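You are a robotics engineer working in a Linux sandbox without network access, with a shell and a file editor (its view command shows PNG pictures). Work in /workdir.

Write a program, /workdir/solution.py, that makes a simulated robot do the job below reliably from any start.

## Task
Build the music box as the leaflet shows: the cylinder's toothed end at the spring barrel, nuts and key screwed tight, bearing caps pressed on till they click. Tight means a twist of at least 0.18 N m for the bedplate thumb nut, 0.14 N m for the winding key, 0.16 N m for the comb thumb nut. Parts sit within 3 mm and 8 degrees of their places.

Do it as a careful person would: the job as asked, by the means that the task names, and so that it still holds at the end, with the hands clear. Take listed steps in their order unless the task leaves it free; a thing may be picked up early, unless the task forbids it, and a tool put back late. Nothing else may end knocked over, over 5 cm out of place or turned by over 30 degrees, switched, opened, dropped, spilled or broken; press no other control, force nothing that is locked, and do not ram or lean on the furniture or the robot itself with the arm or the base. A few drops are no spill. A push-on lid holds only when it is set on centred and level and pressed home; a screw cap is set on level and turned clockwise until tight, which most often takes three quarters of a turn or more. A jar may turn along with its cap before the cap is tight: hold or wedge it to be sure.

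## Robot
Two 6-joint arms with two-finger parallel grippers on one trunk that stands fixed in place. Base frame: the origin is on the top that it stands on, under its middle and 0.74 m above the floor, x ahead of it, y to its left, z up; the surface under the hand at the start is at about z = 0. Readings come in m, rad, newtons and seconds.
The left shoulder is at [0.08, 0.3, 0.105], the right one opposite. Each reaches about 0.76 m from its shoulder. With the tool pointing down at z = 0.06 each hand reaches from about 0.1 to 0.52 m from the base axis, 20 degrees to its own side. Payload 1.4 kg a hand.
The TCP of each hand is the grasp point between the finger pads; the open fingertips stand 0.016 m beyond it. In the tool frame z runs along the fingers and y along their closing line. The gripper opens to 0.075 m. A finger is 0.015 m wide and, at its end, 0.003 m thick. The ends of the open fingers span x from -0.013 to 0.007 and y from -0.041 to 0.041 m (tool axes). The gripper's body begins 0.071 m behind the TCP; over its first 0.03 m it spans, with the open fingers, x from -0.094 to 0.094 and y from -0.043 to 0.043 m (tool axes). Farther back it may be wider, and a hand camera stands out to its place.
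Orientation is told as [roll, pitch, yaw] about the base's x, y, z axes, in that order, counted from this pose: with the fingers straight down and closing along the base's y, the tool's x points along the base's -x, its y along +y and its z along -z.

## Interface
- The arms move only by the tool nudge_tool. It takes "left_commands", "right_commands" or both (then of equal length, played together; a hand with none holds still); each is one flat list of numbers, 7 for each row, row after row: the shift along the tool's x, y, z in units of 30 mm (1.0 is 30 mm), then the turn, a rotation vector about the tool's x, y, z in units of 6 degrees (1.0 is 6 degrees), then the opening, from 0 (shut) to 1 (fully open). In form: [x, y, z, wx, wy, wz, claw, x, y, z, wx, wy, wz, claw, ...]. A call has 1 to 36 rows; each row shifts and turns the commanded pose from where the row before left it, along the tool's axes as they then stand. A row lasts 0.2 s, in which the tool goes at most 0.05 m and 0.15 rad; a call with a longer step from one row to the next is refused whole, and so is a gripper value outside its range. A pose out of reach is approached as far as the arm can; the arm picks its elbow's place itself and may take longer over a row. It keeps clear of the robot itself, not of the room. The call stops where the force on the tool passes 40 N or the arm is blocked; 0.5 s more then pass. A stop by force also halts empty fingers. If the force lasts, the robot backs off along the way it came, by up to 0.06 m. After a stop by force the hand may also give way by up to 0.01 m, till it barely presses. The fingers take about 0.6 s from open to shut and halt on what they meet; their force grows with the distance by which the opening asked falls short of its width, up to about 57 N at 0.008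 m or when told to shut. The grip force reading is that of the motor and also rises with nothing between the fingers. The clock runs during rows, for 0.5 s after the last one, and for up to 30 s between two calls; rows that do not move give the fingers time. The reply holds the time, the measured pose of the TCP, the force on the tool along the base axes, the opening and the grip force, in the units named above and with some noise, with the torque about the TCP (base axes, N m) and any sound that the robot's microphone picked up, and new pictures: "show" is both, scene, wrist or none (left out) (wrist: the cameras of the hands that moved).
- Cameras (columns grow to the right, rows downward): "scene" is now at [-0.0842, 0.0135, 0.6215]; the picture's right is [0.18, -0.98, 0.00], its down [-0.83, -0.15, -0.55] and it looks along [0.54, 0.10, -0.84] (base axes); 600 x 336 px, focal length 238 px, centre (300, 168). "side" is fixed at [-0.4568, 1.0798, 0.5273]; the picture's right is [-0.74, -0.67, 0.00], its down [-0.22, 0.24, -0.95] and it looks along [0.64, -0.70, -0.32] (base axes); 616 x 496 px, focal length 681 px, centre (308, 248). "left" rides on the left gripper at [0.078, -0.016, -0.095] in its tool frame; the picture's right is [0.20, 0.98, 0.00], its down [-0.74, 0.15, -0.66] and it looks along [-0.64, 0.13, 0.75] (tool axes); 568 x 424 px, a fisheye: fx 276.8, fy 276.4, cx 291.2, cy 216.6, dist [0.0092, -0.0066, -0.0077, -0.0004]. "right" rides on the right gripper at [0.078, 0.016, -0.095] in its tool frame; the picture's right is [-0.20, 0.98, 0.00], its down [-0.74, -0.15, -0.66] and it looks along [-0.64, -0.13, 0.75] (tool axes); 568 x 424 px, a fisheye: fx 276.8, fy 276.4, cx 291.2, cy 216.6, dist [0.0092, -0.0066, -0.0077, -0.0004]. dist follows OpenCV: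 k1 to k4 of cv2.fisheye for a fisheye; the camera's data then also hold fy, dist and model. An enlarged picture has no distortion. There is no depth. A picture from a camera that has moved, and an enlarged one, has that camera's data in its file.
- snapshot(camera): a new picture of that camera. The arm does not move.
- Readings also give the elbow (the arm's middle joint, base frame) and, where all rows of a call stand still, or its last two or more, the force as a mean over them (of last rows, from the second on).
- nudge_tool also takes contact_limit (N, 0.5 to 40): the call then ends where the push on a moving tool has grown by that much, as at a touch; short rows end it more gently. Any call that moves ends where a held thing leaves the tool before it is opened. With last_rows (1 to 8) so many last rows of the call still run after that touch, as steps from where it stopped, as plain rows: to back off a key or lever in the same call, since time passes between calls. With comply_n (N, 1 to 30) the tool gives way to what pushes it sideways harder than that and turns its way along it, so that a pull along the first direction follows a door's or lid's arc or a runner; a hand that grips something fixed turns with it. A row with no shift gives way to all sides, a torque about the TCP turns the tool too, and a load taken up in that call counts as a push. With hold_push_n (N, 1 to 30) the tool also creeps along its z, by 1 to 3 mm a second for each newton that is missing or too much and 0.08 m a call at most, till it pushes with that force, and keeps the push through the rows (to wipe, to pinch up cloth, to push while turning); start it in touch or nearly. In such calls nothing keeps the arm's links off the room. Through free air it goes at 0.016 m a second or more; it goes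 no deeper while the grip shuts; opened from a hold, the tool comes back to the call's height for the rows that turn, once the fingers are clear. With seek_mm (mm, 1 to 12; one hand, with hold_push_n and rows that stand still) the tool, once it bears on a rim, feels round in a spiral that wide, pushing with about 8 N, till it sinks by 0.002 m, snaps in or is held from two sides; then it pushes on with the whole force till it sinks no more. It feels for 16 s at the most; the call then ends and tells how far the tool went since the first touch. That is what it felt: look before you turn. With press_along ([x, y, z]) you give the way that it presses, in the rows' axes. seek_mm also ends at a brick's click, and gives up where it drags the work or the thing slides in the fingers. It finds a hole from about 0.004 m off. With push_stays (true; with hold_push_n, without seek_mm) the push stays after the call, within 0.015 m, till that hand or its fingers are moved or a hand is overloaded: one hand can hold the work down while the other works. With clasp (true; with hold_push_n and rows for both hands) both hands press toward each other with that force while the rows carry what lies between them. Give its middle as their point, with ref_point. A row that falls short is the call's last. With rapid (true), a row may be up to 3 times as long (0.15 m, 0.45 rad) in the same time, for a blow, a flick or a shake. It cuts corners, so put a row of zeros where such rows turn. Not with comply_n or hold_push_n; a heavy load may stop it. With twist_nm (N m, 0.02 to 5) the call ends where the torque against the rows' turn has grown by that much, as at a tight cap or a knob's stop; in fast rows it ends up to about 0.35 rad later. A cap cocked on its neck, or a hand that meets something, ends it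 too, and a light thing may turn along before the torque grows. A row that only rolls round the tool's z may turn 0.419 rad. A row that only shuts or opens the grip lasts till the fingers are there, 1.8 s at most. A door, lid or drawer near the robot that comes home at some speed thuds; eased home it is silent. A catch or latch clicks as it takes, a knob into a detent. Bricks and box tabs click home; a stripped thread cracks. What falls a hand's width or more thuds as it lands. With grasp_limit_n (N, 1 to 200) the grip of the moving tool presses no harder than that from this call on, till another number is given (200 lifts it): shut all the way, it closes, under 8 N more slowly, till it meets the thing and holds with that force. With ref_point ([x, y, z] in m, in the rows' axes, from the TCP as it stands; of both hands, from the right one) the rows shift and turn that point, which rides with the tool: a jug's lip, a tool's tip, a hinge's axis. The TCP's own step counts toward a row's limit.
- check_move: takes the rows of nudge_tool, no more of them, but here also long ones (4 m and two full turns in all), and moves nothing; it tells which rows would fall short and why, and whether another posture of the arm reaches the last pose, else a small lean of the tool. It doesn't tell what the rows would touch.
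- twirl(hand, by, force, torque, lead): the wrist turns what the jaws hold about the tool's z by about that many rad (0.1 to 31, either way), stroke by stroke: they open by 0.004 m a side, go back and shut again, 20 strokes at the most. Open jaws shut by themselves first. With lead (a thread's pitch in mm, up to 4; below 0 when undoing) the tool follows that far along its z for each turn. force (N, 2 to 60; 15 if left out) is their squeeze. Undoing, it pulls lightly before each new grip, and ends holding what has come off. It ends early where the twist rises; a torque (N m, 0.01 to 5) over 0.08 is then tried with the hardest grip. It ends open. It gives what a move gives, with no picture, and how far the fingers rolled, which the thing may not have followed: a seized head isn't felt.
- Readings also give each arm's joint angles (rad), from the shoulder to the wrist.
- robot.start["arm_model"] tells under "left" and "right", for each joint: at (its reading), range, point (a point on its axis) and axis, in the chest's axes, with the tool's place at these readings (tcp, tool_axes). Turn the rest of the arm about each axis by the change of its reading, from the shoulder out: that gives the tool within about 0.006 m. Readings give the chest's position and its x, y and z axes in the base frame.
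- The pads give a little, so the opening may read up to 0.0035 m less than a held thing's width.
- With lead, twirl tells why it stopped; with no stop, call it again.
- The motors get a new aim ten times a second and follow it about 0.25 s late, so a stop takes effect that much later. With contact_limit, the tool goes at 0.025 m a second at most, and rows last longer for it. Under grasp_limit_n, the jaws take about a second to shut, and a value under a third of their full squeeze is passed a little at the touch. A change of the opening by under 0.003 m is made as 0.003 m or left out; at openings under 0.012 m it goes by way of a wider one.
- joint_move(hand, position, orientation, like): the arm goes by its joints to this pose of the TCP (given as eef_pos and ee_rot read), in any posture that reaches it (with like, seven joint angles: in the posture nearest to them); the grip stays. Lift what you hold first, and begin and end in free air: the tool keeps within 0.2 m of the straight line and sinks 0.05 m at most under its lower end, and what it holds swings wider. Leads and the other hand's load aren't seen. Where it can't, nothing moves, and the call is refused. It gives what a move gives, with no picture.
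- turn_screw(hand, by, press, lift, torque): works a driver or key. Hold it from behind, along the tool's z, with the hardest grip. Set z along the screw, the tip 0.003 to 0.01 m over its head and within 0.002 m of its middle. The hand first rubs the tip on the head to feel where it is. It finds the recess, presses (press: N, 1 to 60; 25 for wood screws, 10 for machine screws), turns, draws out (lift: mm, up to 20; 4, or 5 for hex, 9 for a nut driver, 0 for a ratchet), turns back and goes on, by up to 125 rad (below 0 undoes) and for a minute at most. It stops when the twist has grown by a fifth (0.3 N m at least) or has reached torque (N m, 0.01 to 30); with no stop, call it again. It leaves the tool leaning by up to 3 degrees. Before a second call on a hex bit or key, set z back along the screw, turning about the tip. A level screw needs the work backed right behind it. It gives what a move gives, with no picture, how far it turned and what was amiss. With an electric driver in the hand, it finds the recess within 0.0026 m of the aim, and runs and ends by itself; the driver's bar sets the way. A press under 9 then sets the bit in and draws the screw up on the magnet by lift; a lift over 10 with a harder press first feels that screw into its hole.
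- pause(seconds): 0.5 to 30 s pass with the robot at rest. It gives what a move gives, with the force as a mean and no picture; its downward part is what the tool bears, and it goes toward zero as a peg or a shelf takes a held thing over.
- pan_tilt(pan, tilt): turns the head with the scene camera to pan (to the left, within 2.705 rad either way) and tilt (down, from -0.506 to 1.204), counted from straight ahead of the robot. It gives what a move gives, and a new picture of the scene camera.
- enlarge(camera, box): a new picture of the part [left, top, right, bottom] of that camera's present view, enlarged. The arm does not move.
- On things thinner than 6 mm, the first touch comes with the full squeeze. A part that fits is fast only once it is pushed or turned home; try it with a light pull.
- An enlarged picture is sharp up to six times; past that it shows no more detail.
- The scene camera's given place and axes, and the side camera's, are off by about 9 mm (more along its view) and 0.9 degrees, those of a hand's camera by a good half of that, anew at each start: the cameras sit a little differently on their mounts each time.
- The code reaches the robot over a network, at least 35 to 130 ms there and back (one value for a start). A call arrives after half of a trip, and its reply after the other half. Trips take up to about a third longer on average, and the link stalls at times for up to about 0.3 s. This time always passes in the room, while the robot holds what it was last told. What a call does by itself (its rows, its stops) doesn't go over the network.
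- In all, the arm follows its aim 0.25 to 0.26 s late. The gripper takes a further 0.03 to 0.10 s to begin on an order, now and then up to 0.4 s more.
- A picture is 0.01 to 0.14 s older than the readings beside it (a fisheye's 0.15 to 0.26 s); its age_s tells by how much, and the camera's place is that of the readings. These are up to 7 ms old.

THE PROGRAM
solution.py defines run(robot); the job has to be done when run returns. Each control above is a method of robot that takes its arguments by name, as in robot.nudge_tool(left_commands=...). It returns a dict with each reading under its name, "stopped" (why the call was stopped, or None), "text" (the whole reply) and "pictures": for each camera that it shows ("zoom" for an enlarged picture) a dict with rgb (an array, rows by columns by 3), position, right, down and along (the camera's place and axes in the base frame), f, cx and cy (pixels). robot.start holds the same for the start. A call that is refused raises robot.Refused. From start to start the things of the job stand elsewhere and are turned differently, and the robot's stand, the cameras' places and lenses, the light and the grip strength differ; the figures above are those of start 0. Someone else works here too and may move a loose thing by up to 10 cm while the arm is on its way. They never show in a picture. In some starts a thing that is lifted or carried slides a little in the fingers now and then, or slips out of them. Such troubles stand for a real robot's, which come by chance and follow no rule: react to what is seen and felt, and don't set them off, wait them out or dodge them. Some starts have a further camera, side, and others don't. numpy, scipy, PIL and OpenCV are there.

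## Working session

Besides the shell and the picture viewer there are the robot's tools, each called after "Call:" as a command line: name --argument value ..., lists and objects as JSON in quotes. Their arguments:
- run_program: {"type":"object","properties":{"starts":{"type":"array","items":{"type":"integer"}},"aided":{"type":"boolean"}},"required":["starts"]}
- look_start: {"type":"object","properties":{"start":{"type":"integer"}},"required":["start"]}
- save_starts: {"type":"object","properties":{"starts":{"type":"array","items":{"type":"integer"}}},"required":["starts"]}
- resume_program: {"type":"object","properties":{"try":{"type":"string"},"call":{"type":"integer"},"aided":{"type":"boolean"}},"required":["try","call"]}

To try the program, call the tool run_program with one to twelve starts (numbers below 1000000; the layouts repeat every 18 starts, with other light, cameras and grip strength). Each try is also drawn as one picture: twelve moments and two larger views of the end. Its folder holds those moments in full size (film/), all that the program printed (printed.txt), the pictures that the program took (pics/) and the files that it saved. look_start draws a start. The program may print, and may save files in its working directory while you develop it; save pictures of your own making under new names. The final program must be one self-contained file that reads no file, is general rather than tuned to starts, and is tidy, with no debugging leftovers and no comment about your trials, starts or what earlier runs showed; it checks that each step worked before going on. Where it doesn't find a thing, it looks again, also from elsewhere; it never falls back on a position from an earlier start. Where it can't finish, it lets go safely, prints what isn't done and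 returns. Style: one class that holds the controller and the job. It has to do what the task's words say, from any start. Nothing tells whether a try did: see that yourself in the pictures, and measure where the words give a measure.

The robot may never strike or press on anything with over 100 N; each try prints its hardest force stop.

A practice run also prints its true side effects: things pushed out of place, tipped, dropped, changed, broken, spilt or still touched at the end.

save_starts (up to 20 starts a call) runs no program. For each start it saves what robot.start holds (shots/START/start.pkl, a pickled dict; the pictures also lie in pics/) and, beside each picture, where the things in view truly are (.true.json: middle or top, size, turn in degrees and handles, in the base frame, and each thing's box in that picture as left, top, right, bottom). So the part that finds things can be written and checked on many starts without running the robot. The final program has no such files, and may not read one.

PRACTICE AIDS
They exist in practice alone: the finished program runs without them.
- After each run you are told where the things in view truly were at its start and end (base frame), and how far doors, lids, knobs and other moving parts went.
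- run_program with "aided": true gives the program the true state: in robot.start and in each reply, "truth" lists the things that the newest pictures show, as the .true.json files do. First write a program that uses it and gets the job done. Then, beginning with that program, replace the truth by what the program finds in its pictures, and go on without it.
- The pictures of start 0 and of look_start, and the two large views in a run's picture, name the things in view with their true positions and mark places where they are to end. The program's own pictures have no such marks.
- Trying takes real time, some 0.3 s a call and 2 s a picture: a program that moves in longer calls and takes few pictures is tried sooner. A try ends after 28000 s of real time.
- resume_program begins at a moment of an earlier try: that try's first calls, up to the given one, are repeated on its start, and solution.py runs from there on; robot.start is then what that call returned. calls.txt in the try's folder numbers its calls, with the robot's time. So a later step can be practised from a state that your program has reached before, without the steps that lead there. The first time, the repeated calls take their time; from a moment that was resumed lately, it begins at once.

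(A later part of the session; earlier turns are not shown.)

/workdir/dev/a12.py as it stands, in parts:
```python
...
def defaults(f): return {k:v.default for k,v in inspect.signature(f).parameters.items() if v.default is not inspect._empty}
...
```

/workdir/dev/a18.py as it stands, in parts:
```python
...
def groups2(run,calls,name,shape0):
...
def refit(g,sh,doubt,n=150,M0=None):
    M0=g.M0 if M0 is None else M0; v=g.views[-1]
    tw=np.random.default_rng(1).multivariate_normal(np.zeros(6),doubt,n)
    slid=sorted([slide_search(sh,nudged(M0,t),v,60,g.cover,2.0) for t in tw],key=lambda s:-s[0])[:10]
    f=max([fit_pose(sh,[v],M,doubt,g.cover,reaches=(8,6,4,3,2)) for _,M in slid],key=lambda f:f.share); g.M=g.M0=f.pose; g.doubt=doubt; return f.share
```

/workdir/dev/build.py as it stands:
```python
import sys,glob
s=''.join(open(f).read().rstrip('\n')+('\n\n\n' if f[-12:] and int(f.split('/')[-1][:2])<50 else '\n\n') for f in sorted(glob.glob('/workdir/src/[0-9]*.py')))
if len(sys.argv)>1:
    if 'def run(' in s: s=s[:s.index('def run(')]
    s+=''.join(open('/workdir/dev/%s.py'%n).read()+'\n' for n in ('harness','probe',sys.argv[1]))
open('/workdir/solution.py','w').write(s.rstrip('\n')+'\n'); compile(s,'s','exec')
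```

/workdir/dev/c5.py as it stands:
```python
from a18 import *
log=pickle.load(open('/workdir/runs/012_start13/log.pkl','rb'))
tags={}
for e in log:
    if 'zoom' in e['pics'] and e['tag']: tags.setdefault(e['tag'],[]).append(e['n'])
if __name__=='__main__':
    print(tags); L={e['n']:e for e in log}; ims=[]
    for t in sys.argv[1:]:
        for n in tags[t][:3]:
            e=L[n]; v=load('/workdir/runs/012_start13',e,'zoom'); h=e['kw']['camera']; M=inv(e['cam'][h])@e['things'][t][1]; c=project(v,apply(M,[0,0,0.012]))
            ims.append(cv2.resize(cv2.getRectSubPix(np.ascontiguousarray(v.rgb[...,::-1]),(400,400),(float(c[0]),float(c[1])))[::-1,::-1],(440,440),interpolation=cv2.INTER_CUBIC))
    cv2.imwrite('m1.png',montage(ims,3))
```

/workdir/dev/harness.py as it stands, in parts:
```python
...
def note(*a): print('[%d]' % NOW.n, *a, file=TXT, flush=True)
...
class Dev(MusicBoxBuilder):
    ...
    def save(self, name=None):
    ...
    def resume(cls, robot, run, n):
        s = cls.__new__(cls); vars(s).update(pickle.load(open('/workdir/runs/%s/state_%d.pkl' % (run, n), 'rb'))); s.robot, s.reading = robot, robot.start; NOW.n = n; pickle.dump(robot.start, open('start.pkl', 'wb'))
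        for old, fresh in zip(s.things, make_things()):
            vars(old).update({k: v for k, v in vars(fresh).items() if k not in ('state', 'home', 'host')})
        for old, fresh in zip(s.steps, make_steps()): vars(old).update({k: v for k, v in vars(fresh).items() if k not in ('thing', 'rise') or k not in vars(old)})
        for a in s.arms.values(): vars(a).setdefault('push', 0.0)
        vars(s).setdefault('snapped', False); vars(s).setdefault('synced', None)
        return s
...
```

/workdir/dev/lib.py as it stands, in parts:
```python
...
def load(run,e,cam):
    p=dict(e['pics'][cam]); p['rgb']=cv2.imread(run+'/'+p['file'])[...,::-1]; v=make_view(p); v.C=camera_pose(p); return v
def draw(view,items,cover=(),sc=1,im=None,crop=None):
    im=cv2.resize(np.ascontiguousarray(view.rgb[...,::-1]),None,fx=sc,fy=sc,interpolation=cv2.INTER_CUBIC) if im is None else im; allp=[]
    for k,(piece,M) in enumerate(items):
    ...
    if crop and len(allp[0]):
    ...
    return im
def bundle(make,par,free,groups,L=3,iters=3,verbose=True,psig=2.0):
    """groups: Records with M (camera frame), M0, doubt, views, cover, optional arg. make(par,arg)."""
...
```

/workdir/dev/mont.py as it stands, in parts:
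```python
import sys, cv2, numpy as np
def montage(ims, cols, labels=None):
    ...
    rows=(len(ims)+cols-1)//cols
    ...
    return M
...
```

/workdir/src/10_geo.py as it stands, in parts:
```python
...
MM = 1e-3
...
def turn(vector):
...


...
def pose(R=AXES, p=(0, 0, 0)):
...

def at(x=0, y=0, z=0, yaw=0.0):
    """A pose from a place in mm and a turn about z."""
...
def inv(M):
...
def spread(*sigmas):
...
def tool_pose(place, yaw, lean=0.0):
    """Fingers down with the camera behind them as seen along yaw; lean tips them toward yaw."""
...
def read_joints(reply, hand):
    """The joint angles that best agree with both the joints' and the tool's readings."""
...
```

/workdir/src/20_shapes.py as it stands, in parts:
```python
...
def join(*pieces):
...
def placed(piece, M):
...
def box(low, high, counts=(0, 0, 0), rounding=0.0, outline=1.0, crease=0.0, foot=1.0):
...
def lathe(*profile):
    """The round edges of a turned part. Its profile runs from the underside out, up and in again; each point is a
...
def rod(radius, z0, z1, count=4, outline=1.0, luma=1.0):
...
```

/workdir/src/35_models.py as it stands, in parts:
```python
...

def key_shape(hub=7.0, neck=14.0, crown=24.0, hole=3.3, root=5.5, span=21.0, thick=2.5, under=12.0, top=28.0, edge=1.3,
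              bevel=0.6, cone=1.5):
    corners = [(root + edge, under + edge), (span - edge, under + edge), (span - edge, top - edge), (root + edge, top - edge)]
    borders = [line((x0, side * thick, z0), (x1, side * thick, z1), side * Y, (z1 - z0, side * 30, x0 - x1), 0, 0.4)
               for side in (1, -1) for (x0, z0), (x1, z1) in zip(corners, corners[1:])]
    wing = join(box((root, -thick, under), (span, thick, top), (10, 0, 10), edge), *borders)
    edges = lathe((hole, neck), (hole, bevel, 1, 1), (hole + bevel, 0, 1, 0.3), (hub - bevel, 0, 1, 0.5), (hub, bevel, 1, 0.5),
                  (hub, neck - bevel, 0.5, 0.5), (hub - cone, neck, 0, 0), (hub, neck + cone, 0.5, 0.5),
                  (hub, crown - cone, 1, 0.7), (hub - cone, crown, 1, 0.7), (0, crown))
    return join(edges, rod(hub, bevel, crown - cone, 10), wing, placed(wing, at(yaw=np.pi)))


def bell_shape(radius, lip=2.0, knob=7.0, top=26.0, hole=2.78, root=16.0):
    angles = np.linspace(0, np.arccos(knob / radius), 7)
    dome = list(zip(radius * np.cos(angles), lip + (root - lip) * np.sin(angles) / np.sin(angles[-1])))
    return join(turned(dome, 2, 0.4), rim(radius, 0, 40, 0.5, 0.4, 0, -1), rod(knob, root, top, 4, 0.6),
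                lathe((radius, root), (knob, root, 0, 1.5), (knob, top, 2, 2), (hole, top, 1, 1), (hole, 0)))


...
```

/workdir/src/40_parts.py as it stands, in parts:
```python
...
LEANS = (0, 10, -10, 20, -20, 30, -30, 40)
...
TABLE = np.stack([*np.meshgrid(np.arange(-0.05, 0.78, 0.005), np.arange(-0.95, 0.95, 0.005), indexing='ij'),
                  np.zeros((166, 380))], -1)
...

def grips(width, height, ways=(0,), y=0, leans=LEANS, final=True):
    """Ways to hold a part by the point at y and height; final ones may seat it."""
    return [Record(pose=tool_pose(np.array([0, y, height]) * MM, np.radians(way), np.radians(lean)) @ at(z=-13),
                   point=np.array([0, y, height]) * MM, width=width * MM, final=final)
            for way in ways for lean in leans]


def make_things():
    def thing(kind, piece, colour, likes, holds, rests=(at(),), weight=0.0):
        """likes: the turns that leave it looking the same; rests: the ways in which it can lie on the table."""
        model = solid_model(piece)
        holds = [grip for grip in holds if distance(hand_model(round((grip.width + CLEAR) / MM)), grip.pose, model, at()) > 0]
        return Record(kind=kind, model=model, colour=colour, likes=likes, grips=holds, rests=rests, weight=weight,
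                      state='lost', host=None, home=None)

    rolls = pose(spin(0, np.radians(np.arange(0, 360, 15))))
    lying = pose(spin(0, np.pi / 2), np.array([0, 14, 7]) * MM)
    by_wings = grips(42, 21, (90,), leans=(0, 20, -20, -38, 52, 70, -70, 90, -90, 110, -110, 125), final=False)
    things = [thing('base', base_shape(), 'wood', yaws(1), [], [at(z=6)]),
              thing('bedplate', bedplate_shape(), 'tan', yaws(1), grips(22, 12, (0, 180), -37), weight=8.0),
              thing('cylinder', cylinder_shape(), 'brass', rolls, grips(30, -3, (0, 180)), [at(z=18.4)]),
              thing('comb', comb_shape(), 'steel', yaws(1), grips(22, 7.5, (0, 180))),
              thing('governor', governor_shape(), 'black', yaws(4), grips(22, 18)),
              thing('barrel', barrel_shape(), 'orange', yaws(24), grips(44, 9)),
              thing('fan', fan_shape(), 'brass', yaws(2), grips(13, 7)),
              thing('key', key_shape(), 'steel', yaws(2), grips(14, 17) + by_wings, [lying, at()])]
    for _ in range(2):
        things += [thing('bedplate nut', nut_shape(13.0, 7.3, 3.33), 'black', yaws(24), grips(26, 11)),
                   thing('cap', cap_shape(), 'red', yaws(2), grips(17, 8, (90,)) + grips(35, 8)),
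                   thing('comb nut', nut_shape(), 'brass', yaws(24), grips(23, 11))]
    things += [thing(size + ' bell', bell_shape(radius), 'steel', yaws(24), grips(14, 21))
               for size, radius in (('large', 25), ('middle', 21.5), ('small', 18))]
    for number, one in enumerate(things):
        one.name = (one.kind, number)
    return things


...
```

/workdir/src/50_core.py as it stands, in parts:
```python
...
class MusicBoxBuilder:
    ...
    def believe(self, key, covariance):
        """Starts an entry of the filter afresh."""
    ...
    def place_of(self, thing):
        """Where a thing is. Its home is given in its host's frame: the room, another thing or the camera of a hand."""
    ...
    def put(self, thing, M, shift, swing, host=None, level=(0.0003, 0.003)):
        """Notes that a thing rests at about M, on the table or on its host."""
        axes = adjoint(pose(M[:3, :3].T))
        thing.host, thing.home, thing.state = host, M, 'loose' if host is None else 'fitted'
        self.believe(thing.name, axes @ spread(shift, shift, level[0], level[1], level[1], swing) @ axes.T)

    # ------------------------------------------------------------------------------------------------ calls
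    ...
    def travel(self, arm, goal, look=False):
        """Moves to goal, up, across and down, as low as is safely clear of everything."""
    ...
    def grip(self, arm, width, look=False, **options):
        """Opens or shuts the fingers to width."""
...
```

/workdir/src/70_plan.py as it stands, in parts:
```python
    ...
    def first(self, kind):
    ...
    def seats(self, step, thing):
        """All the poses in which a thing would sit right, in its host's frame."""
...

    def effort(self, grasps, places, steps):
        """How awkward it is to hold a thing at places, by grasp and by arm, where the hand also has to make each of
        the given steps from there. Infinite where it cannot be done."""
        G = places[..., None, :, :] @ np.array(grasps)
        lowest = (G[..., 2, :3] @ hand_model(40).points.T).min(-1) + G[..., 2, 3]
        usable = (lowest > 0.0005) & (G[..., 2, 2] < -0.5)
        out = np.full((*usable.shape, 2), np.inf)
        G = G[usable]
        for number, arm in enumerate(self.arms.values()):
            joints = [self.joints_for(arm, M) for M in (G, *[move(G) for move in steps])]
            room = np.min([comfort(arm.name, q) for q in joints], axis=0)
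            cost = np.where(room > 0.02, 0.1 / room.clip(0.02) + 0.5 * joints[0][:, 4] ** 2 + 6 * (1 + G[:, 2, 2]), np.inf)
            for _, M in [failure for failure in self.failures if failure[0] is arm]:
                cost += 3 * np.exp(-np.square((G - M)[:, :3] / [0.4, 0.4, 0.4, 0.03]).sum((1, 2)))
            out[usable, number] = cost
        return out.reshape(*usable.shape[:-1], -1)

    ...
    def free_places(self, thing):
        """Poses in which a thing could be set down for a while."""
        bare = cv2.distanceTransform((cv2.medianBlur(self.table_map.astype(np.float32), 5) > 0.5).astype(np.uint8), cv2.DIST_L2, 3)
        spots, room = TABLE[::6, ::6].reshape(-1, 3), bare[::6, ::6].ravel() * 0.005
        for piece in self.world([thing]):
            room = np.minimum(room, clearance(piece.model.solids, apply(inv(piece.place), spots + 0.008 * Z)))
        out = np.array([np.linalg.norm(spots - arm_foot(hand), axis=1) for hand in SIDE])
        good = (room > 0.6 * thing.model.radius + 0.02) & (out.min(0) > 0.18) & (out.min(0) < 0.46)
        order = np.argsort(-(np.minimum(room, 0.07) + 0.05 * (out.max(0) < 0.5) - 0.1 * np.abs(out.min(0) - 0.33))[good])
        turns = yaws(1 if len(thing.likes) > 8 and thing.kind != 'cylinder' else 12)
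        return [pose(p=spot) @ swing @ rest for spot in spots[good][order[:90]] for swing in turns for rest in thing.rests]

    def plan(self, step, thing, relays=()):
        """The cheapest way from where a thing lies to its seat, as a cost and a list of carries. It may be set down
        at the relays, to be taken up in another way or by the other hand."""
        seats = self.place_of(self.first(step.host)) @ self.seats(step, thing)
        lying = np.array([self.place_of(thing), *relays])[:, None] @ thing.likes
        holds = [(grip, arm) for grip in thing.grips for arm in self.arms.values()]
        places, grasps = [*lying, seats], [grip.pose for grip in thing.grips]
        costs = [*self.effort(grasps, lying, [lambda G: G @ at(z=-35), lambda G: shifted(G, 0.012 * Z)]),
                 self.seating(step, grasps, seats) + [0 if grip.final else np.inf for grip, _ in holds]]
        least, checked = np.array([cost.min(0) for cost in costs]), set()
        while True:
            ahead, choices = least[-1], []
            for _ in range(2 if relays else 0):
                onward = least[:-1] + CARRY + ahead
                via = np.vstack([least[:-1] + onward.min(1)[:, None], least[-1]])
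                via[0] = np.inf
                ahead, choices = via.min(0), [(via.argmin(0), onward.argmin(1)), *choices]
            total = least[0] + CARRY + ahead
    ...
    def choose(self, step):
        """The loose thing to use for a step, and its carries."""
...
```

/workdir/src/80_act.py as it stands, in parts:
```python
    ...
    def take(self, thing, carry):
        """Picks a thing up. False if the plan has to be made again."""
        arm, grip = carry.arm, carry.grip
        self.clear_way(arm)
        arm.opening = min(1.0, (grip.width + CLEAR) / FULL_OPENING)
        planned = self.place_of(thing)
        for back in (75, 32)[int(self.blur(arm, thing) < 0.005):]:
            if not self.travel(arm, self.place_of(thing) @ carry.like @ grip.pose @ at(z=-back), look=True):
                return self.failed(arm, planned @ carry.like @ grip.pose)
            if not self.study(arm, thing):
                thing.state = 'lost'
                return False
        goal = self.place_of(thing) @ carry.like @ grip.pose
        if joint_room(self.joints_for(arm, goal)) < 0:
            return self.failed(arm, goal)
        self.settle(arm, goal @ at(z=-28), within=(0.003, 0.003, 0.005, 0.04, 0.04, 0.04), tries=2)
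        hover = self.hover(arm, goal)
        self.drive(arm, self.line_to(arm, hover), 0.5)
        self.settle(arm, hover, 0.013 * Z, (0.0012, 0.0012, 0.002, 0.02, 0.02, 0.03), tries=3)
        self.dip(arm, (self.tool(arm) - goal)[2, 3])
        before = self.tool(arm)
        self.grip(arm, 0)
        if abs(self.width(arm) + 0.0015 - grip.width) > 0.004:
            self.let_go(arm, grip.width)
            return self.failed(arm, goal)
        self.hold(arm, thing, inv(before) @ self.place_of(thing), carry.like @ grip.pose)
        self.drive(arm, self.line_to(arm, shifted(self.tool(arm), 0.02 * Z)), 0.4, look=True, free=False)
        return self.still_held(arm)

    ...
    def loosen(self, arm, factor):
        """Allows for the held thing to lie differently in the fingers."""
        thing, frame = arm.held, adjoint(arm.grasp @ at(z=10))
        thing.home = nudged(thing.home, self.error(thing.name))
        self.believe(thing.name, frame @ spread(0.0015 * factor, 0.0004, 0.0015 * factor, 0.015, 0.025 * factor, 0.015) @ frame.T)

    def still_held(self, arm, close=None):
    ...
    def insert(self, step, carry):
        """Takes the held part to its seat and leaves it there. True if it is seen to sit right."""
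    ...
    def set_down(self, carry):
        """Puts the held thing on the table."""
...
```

View /workdir/dev/m1.png

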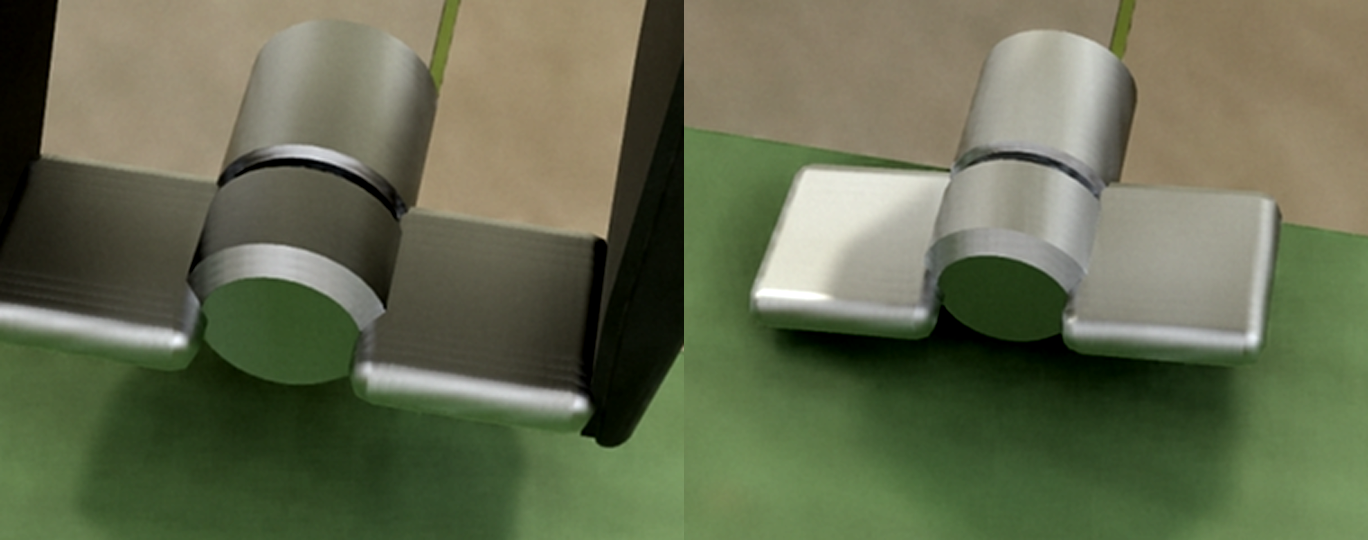

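```bash
cd /workdir && python3 - <<'E'
p='src/35_models.py'; s=open(p).read()
old=s[s.index("def key_shape("):s.index("def bell_shape(")]
s=s.replace(old,'''def key_shape(hub=7.0, neck=14.0, crown=24.0, hole=3.3, root=5.0, span=21.0, thick=1.8, under=12.0, top=28.0, edge=1.5,
              bevel=0.6, cone=1.5, waist=15.5):
    wing = box((root, -thick, under), (span, thick, top), (10, 0, 10), edge)
    edges = lathe((hole, neck), (hole, bevel, 1, 1), (hole + bevel, 0, 1, 0.3), (hub - bevel, 0, 1, 0.5), (hub, bevel, 1, 0.5),
                  (hub, neck - bevel, 0.5, 0.5), (hub - cone, neck, 0, 0), (hub, waist, 0.5, 0.5),
                  (hub, crown - cone, 1, 1), (hub - cone, crown, 1, 1), (0, crown))
    return join(edges, rod(hub, bevel, crown - cone, 10), wing, placed(wing, at(yaw=np.pi)))


''')
open(p,'w').write(s)
E
cd dev && cat > c7.py <<'E'
from a19 import *
from a18 import groups2, refit
from c5 import tags
f=key_shape; par=defaults(f)
G=groups2('012',tags['key'][:4],'key',f())+groups2('031',(579,585,588,593),'key',f())
for g in G: g.M0=inv(g.C)@pose((g.C@g.M0)[:3,:3],(g.C@g.M0)[:3,3])
for rep in range(2):
    print(np.array([refit(g,f(**par),spread([.005]*3,0.08,0.05,0.12),200) for g in G]))
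    for L in (5,4,3,2): par=bundle(lambda d,a:f(**d),par,[k for k in par if k not in ('span','hole')],G,L,2,L<3,psig=0.7)
print(np.array([g.share for g in G]),'z',np.array([(g.C@g.M)[2,3]*1e3 for g in G]),[((g.C@g.M)[2,[0,2]]*57).round() for g in G])
cv2.imwrite('/workdir/dev/m1.png',montage([cv2.resize(draw(g.views[0],[(f(**par),g.M)],g.cover,1.5,crop=540 if k>3 else 400)[::-1,::-1],(340,340),interpolation=cv2.INTER_AREA) for k,g in enumerate(G)],4))
E
python3 c7.py
```

```text
[0.76 0.73 0.59 0.49 0.89 0.81 0.75 0.89]
mad 0.16 hub=7.09(0.03) neck=13.48(0.25) crown=23.98(0.13) root=5.28(0.09) thick=2.35(0.19) under=12.00(0.14) top=27.81(0.15) edge=1.91(0.38) bevel=0.26(0.14) cone=1.54(0.03) waist=15.30(0.13)
[0.77 0.77 0.59 0.79 0.93 0.83 0.69 0.85]
mad 0.15 hub=7.13(0.03) neck=13.36(0.24) crown=23.97(0.13) root=5.42(0.07) thick=1.74(0.21) under=12.03(0.12) top=27.72(0.15) edge=0.85(0.39) bevel=0.18(0.14) cone=1.55(0.03) waist=15.26(0.13)
[0.72 0.77 0.53 0.82 0.91 0.82 0.64 0.86] z [-0.11  1.95 -9.38  0.37  5.58 25.18 17.38  6.59] [array([-3.,  0.]), array([-0.,  1.]), array([-3.,  6.]), array([-12.,   0.]), array([0., 0.]), array([-0.,  1.]), array([0., 2.]), array([ 9., -1.])]
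```

View /workdir/dev/m1.png

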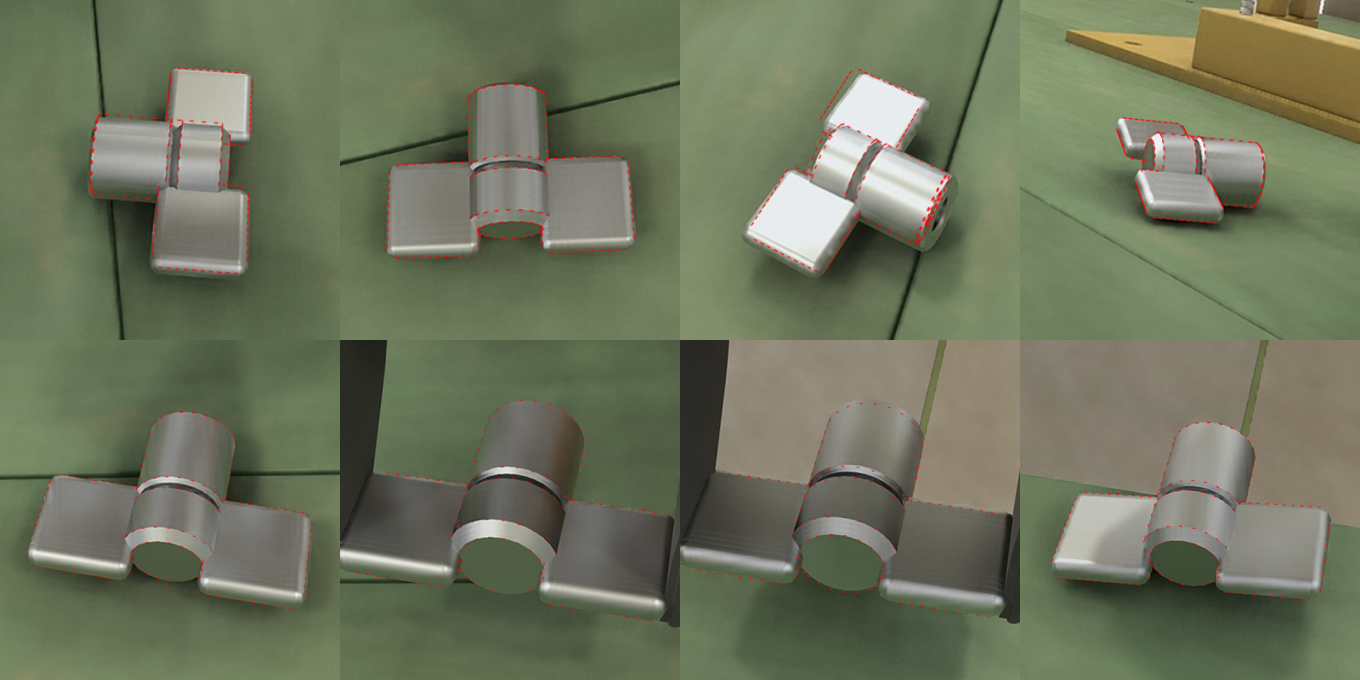

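```bash
cd /workdir && python3 - <<'E'
p='src/35_models.py'; s=open(p).read()
s=s.replace("""hub=7.0, neck=14.0, crown=24.0, hole=3.3, root=5.0, span=21.0, thick=1.8, under=12.0, top=28.0, edge=1.5,
              bevel=0.6, cone=1.5, waist=15.5""","""hub=7.08, neck=13.8, crown=24.0, hole=3.3, root=5.3, span=21.0, thick=2.2, under=12.0, top=27.9, edge=1.7,
              bevel=0.5, cone=1.55, waist=15.3""")
open(p,'w').write(s)
p='src/40_parts.py'; s=open(p).read()
s=s.replace('''def grips(width, height, ways=(0,), y=0, leans=LEANS, final=True):
    """Ways to hold a part by the point at y and height; final ones may seat it."""
    return [Record(pose=tool_pose(np.array([0, y, height]) * MM, np.radians(way), np.radians(lean)) @ at(z=-13),''','''def grips(width, height, ways=(0,), y=0, leans=LEANS, depth=3, final=True):
    """Ways to hold a part by the point at y and height, with the fingertips depth beyond it; final ones may seat it."""
    return [Record(pose=tool_pose(np.array([0, y, height]) * MM, np.radians(way), np.radians(lean)) @ at(z=depth - 16),''')
s=s.replace("leans=(0, 20, -20, -38, 52, 70, -70, 90, -90, 110, -110, 125), final=False)","leans=(0, 20, -20, -38, 52, 70, -70, 90, -90, 110, -110, 125), depth=5, final=False)")
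s=s.replace("def thing(kind, piece, colour, likes, holds, rests=(at(),), weight=0.0):","def thing(kind, piece, colour, likes, holds, rests=(at(),), weight=0.0, wobble=0.0):")
s=s.replace('''rests: the ways in which it can lie on the table."""''','''rests: the ways in which it can lie on the table;
        wobble: how far it may be tipped from them."""''')
s=s.replace("rests=rests, weight=weight,\n","rests=rests, weight=weight, wobble=wobble,\n")
s=s.replace("by_wings, [lying, at()])]","by_wings, [lying, at()], wobble=0.1)]")
open(p,'w').write(s)
p='src/50_core.py'; s=open(p).read()
s=s.replace('''        self.believe(thing.name, axes @ spread(shift, shift, level[0], level[1], level[1], swing) @ axes.T)
''','''        rocking = spread([0] * 5, thing.wobble * (M[2, 2] < 0.5))
        self.believe(thing.name, axes @ spread(shift, shift, level[0], level[1], level[1], swing) @ axes.T + rocking)
''')
open(p,'w').write(s)
p='src/70_plan.py'; s=open(p).read()
s=s.replace("""        bare = cv2.distanceTransform((cv2.medianBlur(self.table_map.astype(np.float32), 5) > 0.5).astype(np.uint8), cv2.DIST_L2, 3)
""","""        bare = (cv2.medianBlur(self.table_map.astype(np.float32), 5) > 0.5) & (TABLE[..., 0] > 0.06)
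        bare = cv2.distanceTransform(bare.astype(np.uint8), cv2.DIST_L2, 3)
""")
s=s.replace("""        lying = np.array([self.place_of(thing), *relays])[:, None] @ thing.likes
""","""        lying = np.array([self.at_rest(thing), *relays])[:, None] @ thing.likes
""")
s=s.replace("""        least, checked =""","""        for cost, place in zip(costs, lying[:, 0, :3, 3]):
            cost += np.linalg.norm(place - lying[0, 0, :3, 3]) + np.linalg.norm(place - seats[0, :3, 3])
        least, checked =""")
s=s.replace("""    def effort(self""","""    def at_rest(self, thing):
        \"\"\"Where a thing lies, leaving out how far it is tipped.\"\"\"
        M = self.place_of(thing)
        up = max((like[:3, :3] @ rest[2, :3] for rest in thing.rests for like in thing.likes), key=lambda up: up @ M[2, :3])
        return M @ pose(turn(np.cross(up, M[2, :3])))

    def effort(self""")
open(p,'w').write(s)
p='src/80_act.py'; s=open(p).read()
s=s.replace("""        planned = self.place_of(thing)
""","""        planned = self.at_rest(thing)
""").replace("if not self.travel(arm, self.place_of(thing) @ carry.like @ grip.pose @ at(z=-back), look=True):","if not self.travel(arm, self.at_rest(thing) @ carry.like @ grip.pose @ at(z=-back), look=True):")
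s=s.replace("        goal = self.place_of(thing) @ carry.like @ grip.pose\n","        goal = self.at_rest(thing) @ carry.like @ grip.pose\n")
s=s.replace("""        self.believe(thing.name, frame @ spread(0.0015 * factor, 0.0004, 0.0015 * factor, 0.015, 0.025 * factor, 0.015) @ frame.T)""","""        self.believe(thing.name, frame @ spread(0.0015 * factor, 0.0004, 0.0015 * factor, 0.015, 0.025 * factor, 0.015) @ frame.T
                     + spread([0] * 5, thing.wobble))""")
open(p,'w').write(s)
E
cat > dev/x_e.py <<'E'
def run(robot):
    s = Dev.resume(robot,'030_start13',491)
    try:
        s.put(s.first('key'),s.place_of(s.first('key')),0.003,0.05)
        step=s.steps[12]
        for attempt in range(6):
            step.thing, carries = s.choose(step)
            assert s.take(step.thing, carries[0])
            if carries[0].last: break
            s.set_down(carries[0]); s.save('relay'); assert step.thing.state=='loose'
        note('inserted',s.insert(step,carries[0])); s.save('key')
    finally: s.save()
E
python3 dev/build.py x_e; (nohup top -b -d 20 -n 12 -w 150 > /tmp/top.txt 2>&1 &) ; sleep 1
```

```text
(no output)
```

Call:
resume_program --try "030_start13" --call 491 --aided true

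```text
start 13: the program crashed; ended at 752 s after 33 calls; force stops 0; side effects: none; picture: runs/032_start13/film.png
truly, at the start (base frame, m): bedplate middle [0.47, 0.385, 0.026], turned -90.0 degrees; spring barrel middle [0.325, 0.488, 0.012], turned -151.0 degrees; pinned cylinder middle [0.495, -0.203, 0.018], turned -83.0 degrees; steel comb middle [0.388, -0.162, 0.006], turned -110.0 degrees; governor middle [0.208, -0.264, 0.024], turned 76.0 degrees; governor fan middle [0.156, 0.028, 0.007], turned -105.0 degrees; large bell middle [0.313, -0.282, 0.013], turned -112.0 degrees; middle bell middle [0.593, -0.409, 0.013], turned -107.0 degrees; small bell middle [0.228, 0.009, 0.013], turned 158.0 degrees; bedplate thumb nut middle [0.358, 0.271, 0.009], turned 93.0 degrees; bedplate thumb nut middle [0.291, 0.421, 0.009], turned -2.0 degrees; winding key middle [0.269, 0.277, 0.007], turned -102.0 degrees; bearing cap middle [0.216, 0.346, 0.008], turned -38.0 degrees; bearing cap middle [0.171, 0.442, 0.008], turned -92.0 degrees; comb thumb nut middle [0.411, -0.312, 0.009], turned 144.0 degrees; comb thumb nut middle [0.409, -0.422, 0.009], turned 104.0 degrees
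truly, at the end (base frame, m): bedplate middle [0.375, 0.08, 0.055], turned -90.0 degrees; spring barrel middle [0.402, 0.18, 0.046], turned 149.0 degrees; pinned cylinder middle [0.389, 0.08, 0.058], turned -90.0 degrees; steel comb middle [0.35, 0.08, 0.063], turned -90.0 degrees; governor middle [0.402, -0.022, 0.058], turned 90.0 degrees; governor fan middle [0.402, -0.022, 0.071], turned 180.0 degrees; large bell middle [0.462, 0.142, 0.088], turned 45.0 degrees; middle bell middle [0.593, -0.409, 0.013], turned -107.0 degrees; small bell middle [0.228, 0.009, 0.013], turned 158.0 degrees; bedplate thumb nut middle [0.358, 0.271, 0.009], turned 93.0 degrees; bedplate thumb nut middle [0.338, 0.18, 0.043], turned -83.0 degrees; winding key middle [0.451, 0.235, 0.014], turned -163.0 degrees; bearing cap middle [0.388, 0.014, 0.076], turned -92.0 degrees; bearing cap middle [0.388, 0.146, 0.076], turned -89.0 degrees; comb thumb nut middle [0.411, -0.312, 0.009], turned 144.0 degrees; comb thumb nut middle [0.409, -0.422, 0.009], turned 104.0 degrees
Traceback (most recent call last):
  File "solution.py", line 1790, in run
    s.set_down(carries[0]); s.save('relay'); assert step.thing.state=='loose'
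                                                    ^^^^^^^^^^^^^^^^^^^^^^^^^
AssertionError
```

```bash
cd /workdir && cat runs/032*/trace.txt | grep -v "see . b[ae]" | cut -c1-200; grep -A3 "PID USER" /tmp/top.txt | grep -v PID | head -20
```

```text
[491] plan key#7 0.8s left lean 0 -> [0.35 0.36 0.01]; left lean 52 -> [0.34 0.37 0.  ]; left lean 0 -> [0.4  0.18 0.06];
[493]   see l key#7 0.80 n252 s2.2 [-0.8  0.3 -1.9 -3.6  4.   7.8]
[494]   settle 1 calls 0.3 [-1.  -0.4 -0.5]
[496]   settle 1 calls 0.9 [ 1.  -0.4 -0.6]
[500]   see l key#7 0.74 n216 s0.5 [-0.   0.3 -0.3 -4.1  4.7  3.1]
[500] took True 0.0409 [ 0.4 -1.2 -2.2]
[502]   see l key#7 0.71 n216 s0.4 [ 0.   0.  -0.1  1.8  2.3 -0.7]
[503]   settle 1 calls 0.3 [-0.2 -1.   0.3]
[507]   see l key#7 0.76 n251 s2.2 [  -1.5   -0.2   -1.5   76.9 -127.4    6.7]
[507] CHECKPOINT relay clock 719.1 real 23
[507] plan key#7 0.5s left lean 52 -> [0.34 0.37 0.  ]; left lean 0 -> [0.4  0.18 0.06];
[509]   see l key#7 0.58 n259 s2.1 [-1.  -2.6 -0.8  3.8 -6.   2.7]
[510]   settle 1 calls 0.6 [-1.5  1.9 -0.9]
[512]   settle 1 calls 0.7 [ 0.8 -0.1 -0.3]
[516]   see l key#7 0.57 n196 s1.5 [ -0.5  -0.2  -0.8  -0.8  -5.2 -24. ]
[516] took True 0.0406 [-0.8  1.1 -3. ]
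[517]   see l key#7 0.64 n194 s0.9 [-0.   0.1 -0.2  2.9 22.5  3.5]
[520] TEXT left hand out of reach, approached as far as the arm can: row 2 (row 2: joint 4, 6 at its end (1 is at the shoulder); short by 0.018 m and 0.035 rad)
[521]   settle 4 calls 38.2 [111.  -91.8 117.9]
[522] TEXT heard: thud
[524]   MISS left key#7 share 0.13 n 70
[524]   MISS left key#7 share 0.36 n 87
[524] CHECKPOINT relay clock 752.0 real 65
  445 root      20   0   30552  24928   5640 S   5.0   0.6   1:33.07 python3.13
    1 root      10 -10   65488  13488   9956 S   0.0   0.3   0:57.25 process_api
    2 root      20   0       0      0      0 S   0.0   0.0   0:00.00 kthreadd
--
  445 root      20   0   30552  24928   5640 S   0.3   0.6   1:33.14 python3.13
 3025 root      20   0       0      0      0 I   0.2   0.0   0:27.81 kdamond.0
    1 root      10 -10   65488  13488   9956 S   0.1   0.3   0:57.28 process_api
--
 6334 agent     20   0  425128 115216  48460 S  10.4   2.8   0:02.09 python3.13
  445 root      20   0   30552  24928   5640 S   0.4   0.6   1:33.22 python3.13
    1 root      10 -10   66612  14388   9956 S   0.2   0.4   0:57.33 process_api
--
 6334 agent     20   0  556032 175724  52208 S   8.6   4.3   0:03.81 python3.13
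    1 root      10 -10   66636  14400   9956 S   0.3   0.4   0:57.40 process_api
  445 root      20   0   30552  24928   5640 S   0.3   0.6   1:33.29 python3.13
--
 6334 agent     20   0  527828 147528  52208 S   2.3   3.6   0:04.27 python3.13
  445 root      20   0   30552  24928   5640 S   0.4   0.6   1:33.37 python3.13
    1 root      10 -10   66628  14400   9956 S   0.2   0.4   0:57.45 process_api
--
```

```bash
cd /workdir/dev && python3 - <<'E'
from lib import *
for e in pickle.load(open('/workdir/runs/032_start13/log.pkl','rb')):
    if 'left_eef_pos' in e and e['n']>507: print(e['n'],e['rows'],read_joints(e,'left'),(e['tool']['left'][:3,3]*1e3).round(0),e['left_wrist_force'],e['left_grip_width'])
s=pickle.load(open('/workdir/runs/032_start13/start.pkl','rb'))
print([j['range'] for j in s['arm_model']['left']['joints']] if 'arm_model' in s else s.keys())
s=pickle.load(open('/workdir/shots/13/start.pkl','rb')); m=s['arm_model']['left']; print([j['range'] for j in (m['joints'] if 'joints' in m else m)])
E
```

```text
508 30 [ 0.87  0.28  2.12  0.95 -0.6   1.17] [320. 397.  41.] [0.9, -0.2, 2.5] 0.0579
510 2 [ 0.86  0.28  2.14  0.93 -0.61  1.21] [321. 396.  37.] [-0.9, 0.8, 2.3] 0.0579
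511 3 [ 0.79  0.28  2.21  0.79 -0.62  1.28] [331. 380.  21.] [-0.7, 0.6, 2.5] 0.0579
512 1 [ 0.79  0.28  2.21  0.78 -0.63  1.29] [333. 381.  20.] [0.3, 0.3, 1.2] 0.0579
513 2 [ 0.79  0.29  2.22  0.77 -0.63  1.29] [334. 380.  18.] [-2.9, -0.3, 5.4] 0.0578
514 2 [ 0.79  0.29  2.22  0.78 -0.63  1.3 ] [333. 379.  18.] [-2.3, 0.3, 4.9] 0.0406
515 7 [ 0.79  0.24  2.18  0.86 -0.64  1.3 ] [334. 380.  38.] [-0.8, 1.1, -3.0] 0.0406
518 28 [ 0.16 -0.66  2.34  0.71  0.75  2.03] [321. 426. 190.] [0.6, 2.6, 0.0] 0.0406
519 30 [-0.5   0.55  1.48  1.54  1.47  1.96] [460. 272. 149.] [-6.3, 14.1, 17.5] 0.0406
520 29 [-0.5   0.56  1.47  1.54  1.47  1.94] [461. 272. 149.] [-4.0, 11.9, 19.7] 0.0406
521 0 [-0.49  0.56  1.46  1.55  1.48  1.94] [462. 272. 152.] [0.5, -0.5, 5.2] 0.0406
522 2 [-0.49  0.55  1.46  1.54  1.48  1.92] [462. 272. 152.] [3.4, -3.4, 3.5] 0.0578
523 8 [-0.58  0.71  1.31  1.54  1.42  2.06] [486. 218. 119.] [-3.7, 5.9, 0.6] 0.0578Traceback (most recent call last):
  File "<stdin>", line 5, in <module>
KeyError: 'joints'
```

```bash
cd /workdir && wc -l src/*.py dev/harness.py dev/probe.py
```

```text
    17 src/00_head.py
   164 src/10_geo.py
   134 src/20_shapes.py
   148 src/30_vision.py
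   122 src/35_models.py
   137 src/40_parts.py
   293 src/50_core.py
   202 src/60_see.py
   114 src/70_plan.py
   306 src/80_act.py
    13 src/90_job.py
    94 dev/harness.py
    27 dev/probe.py
  1771 total
```

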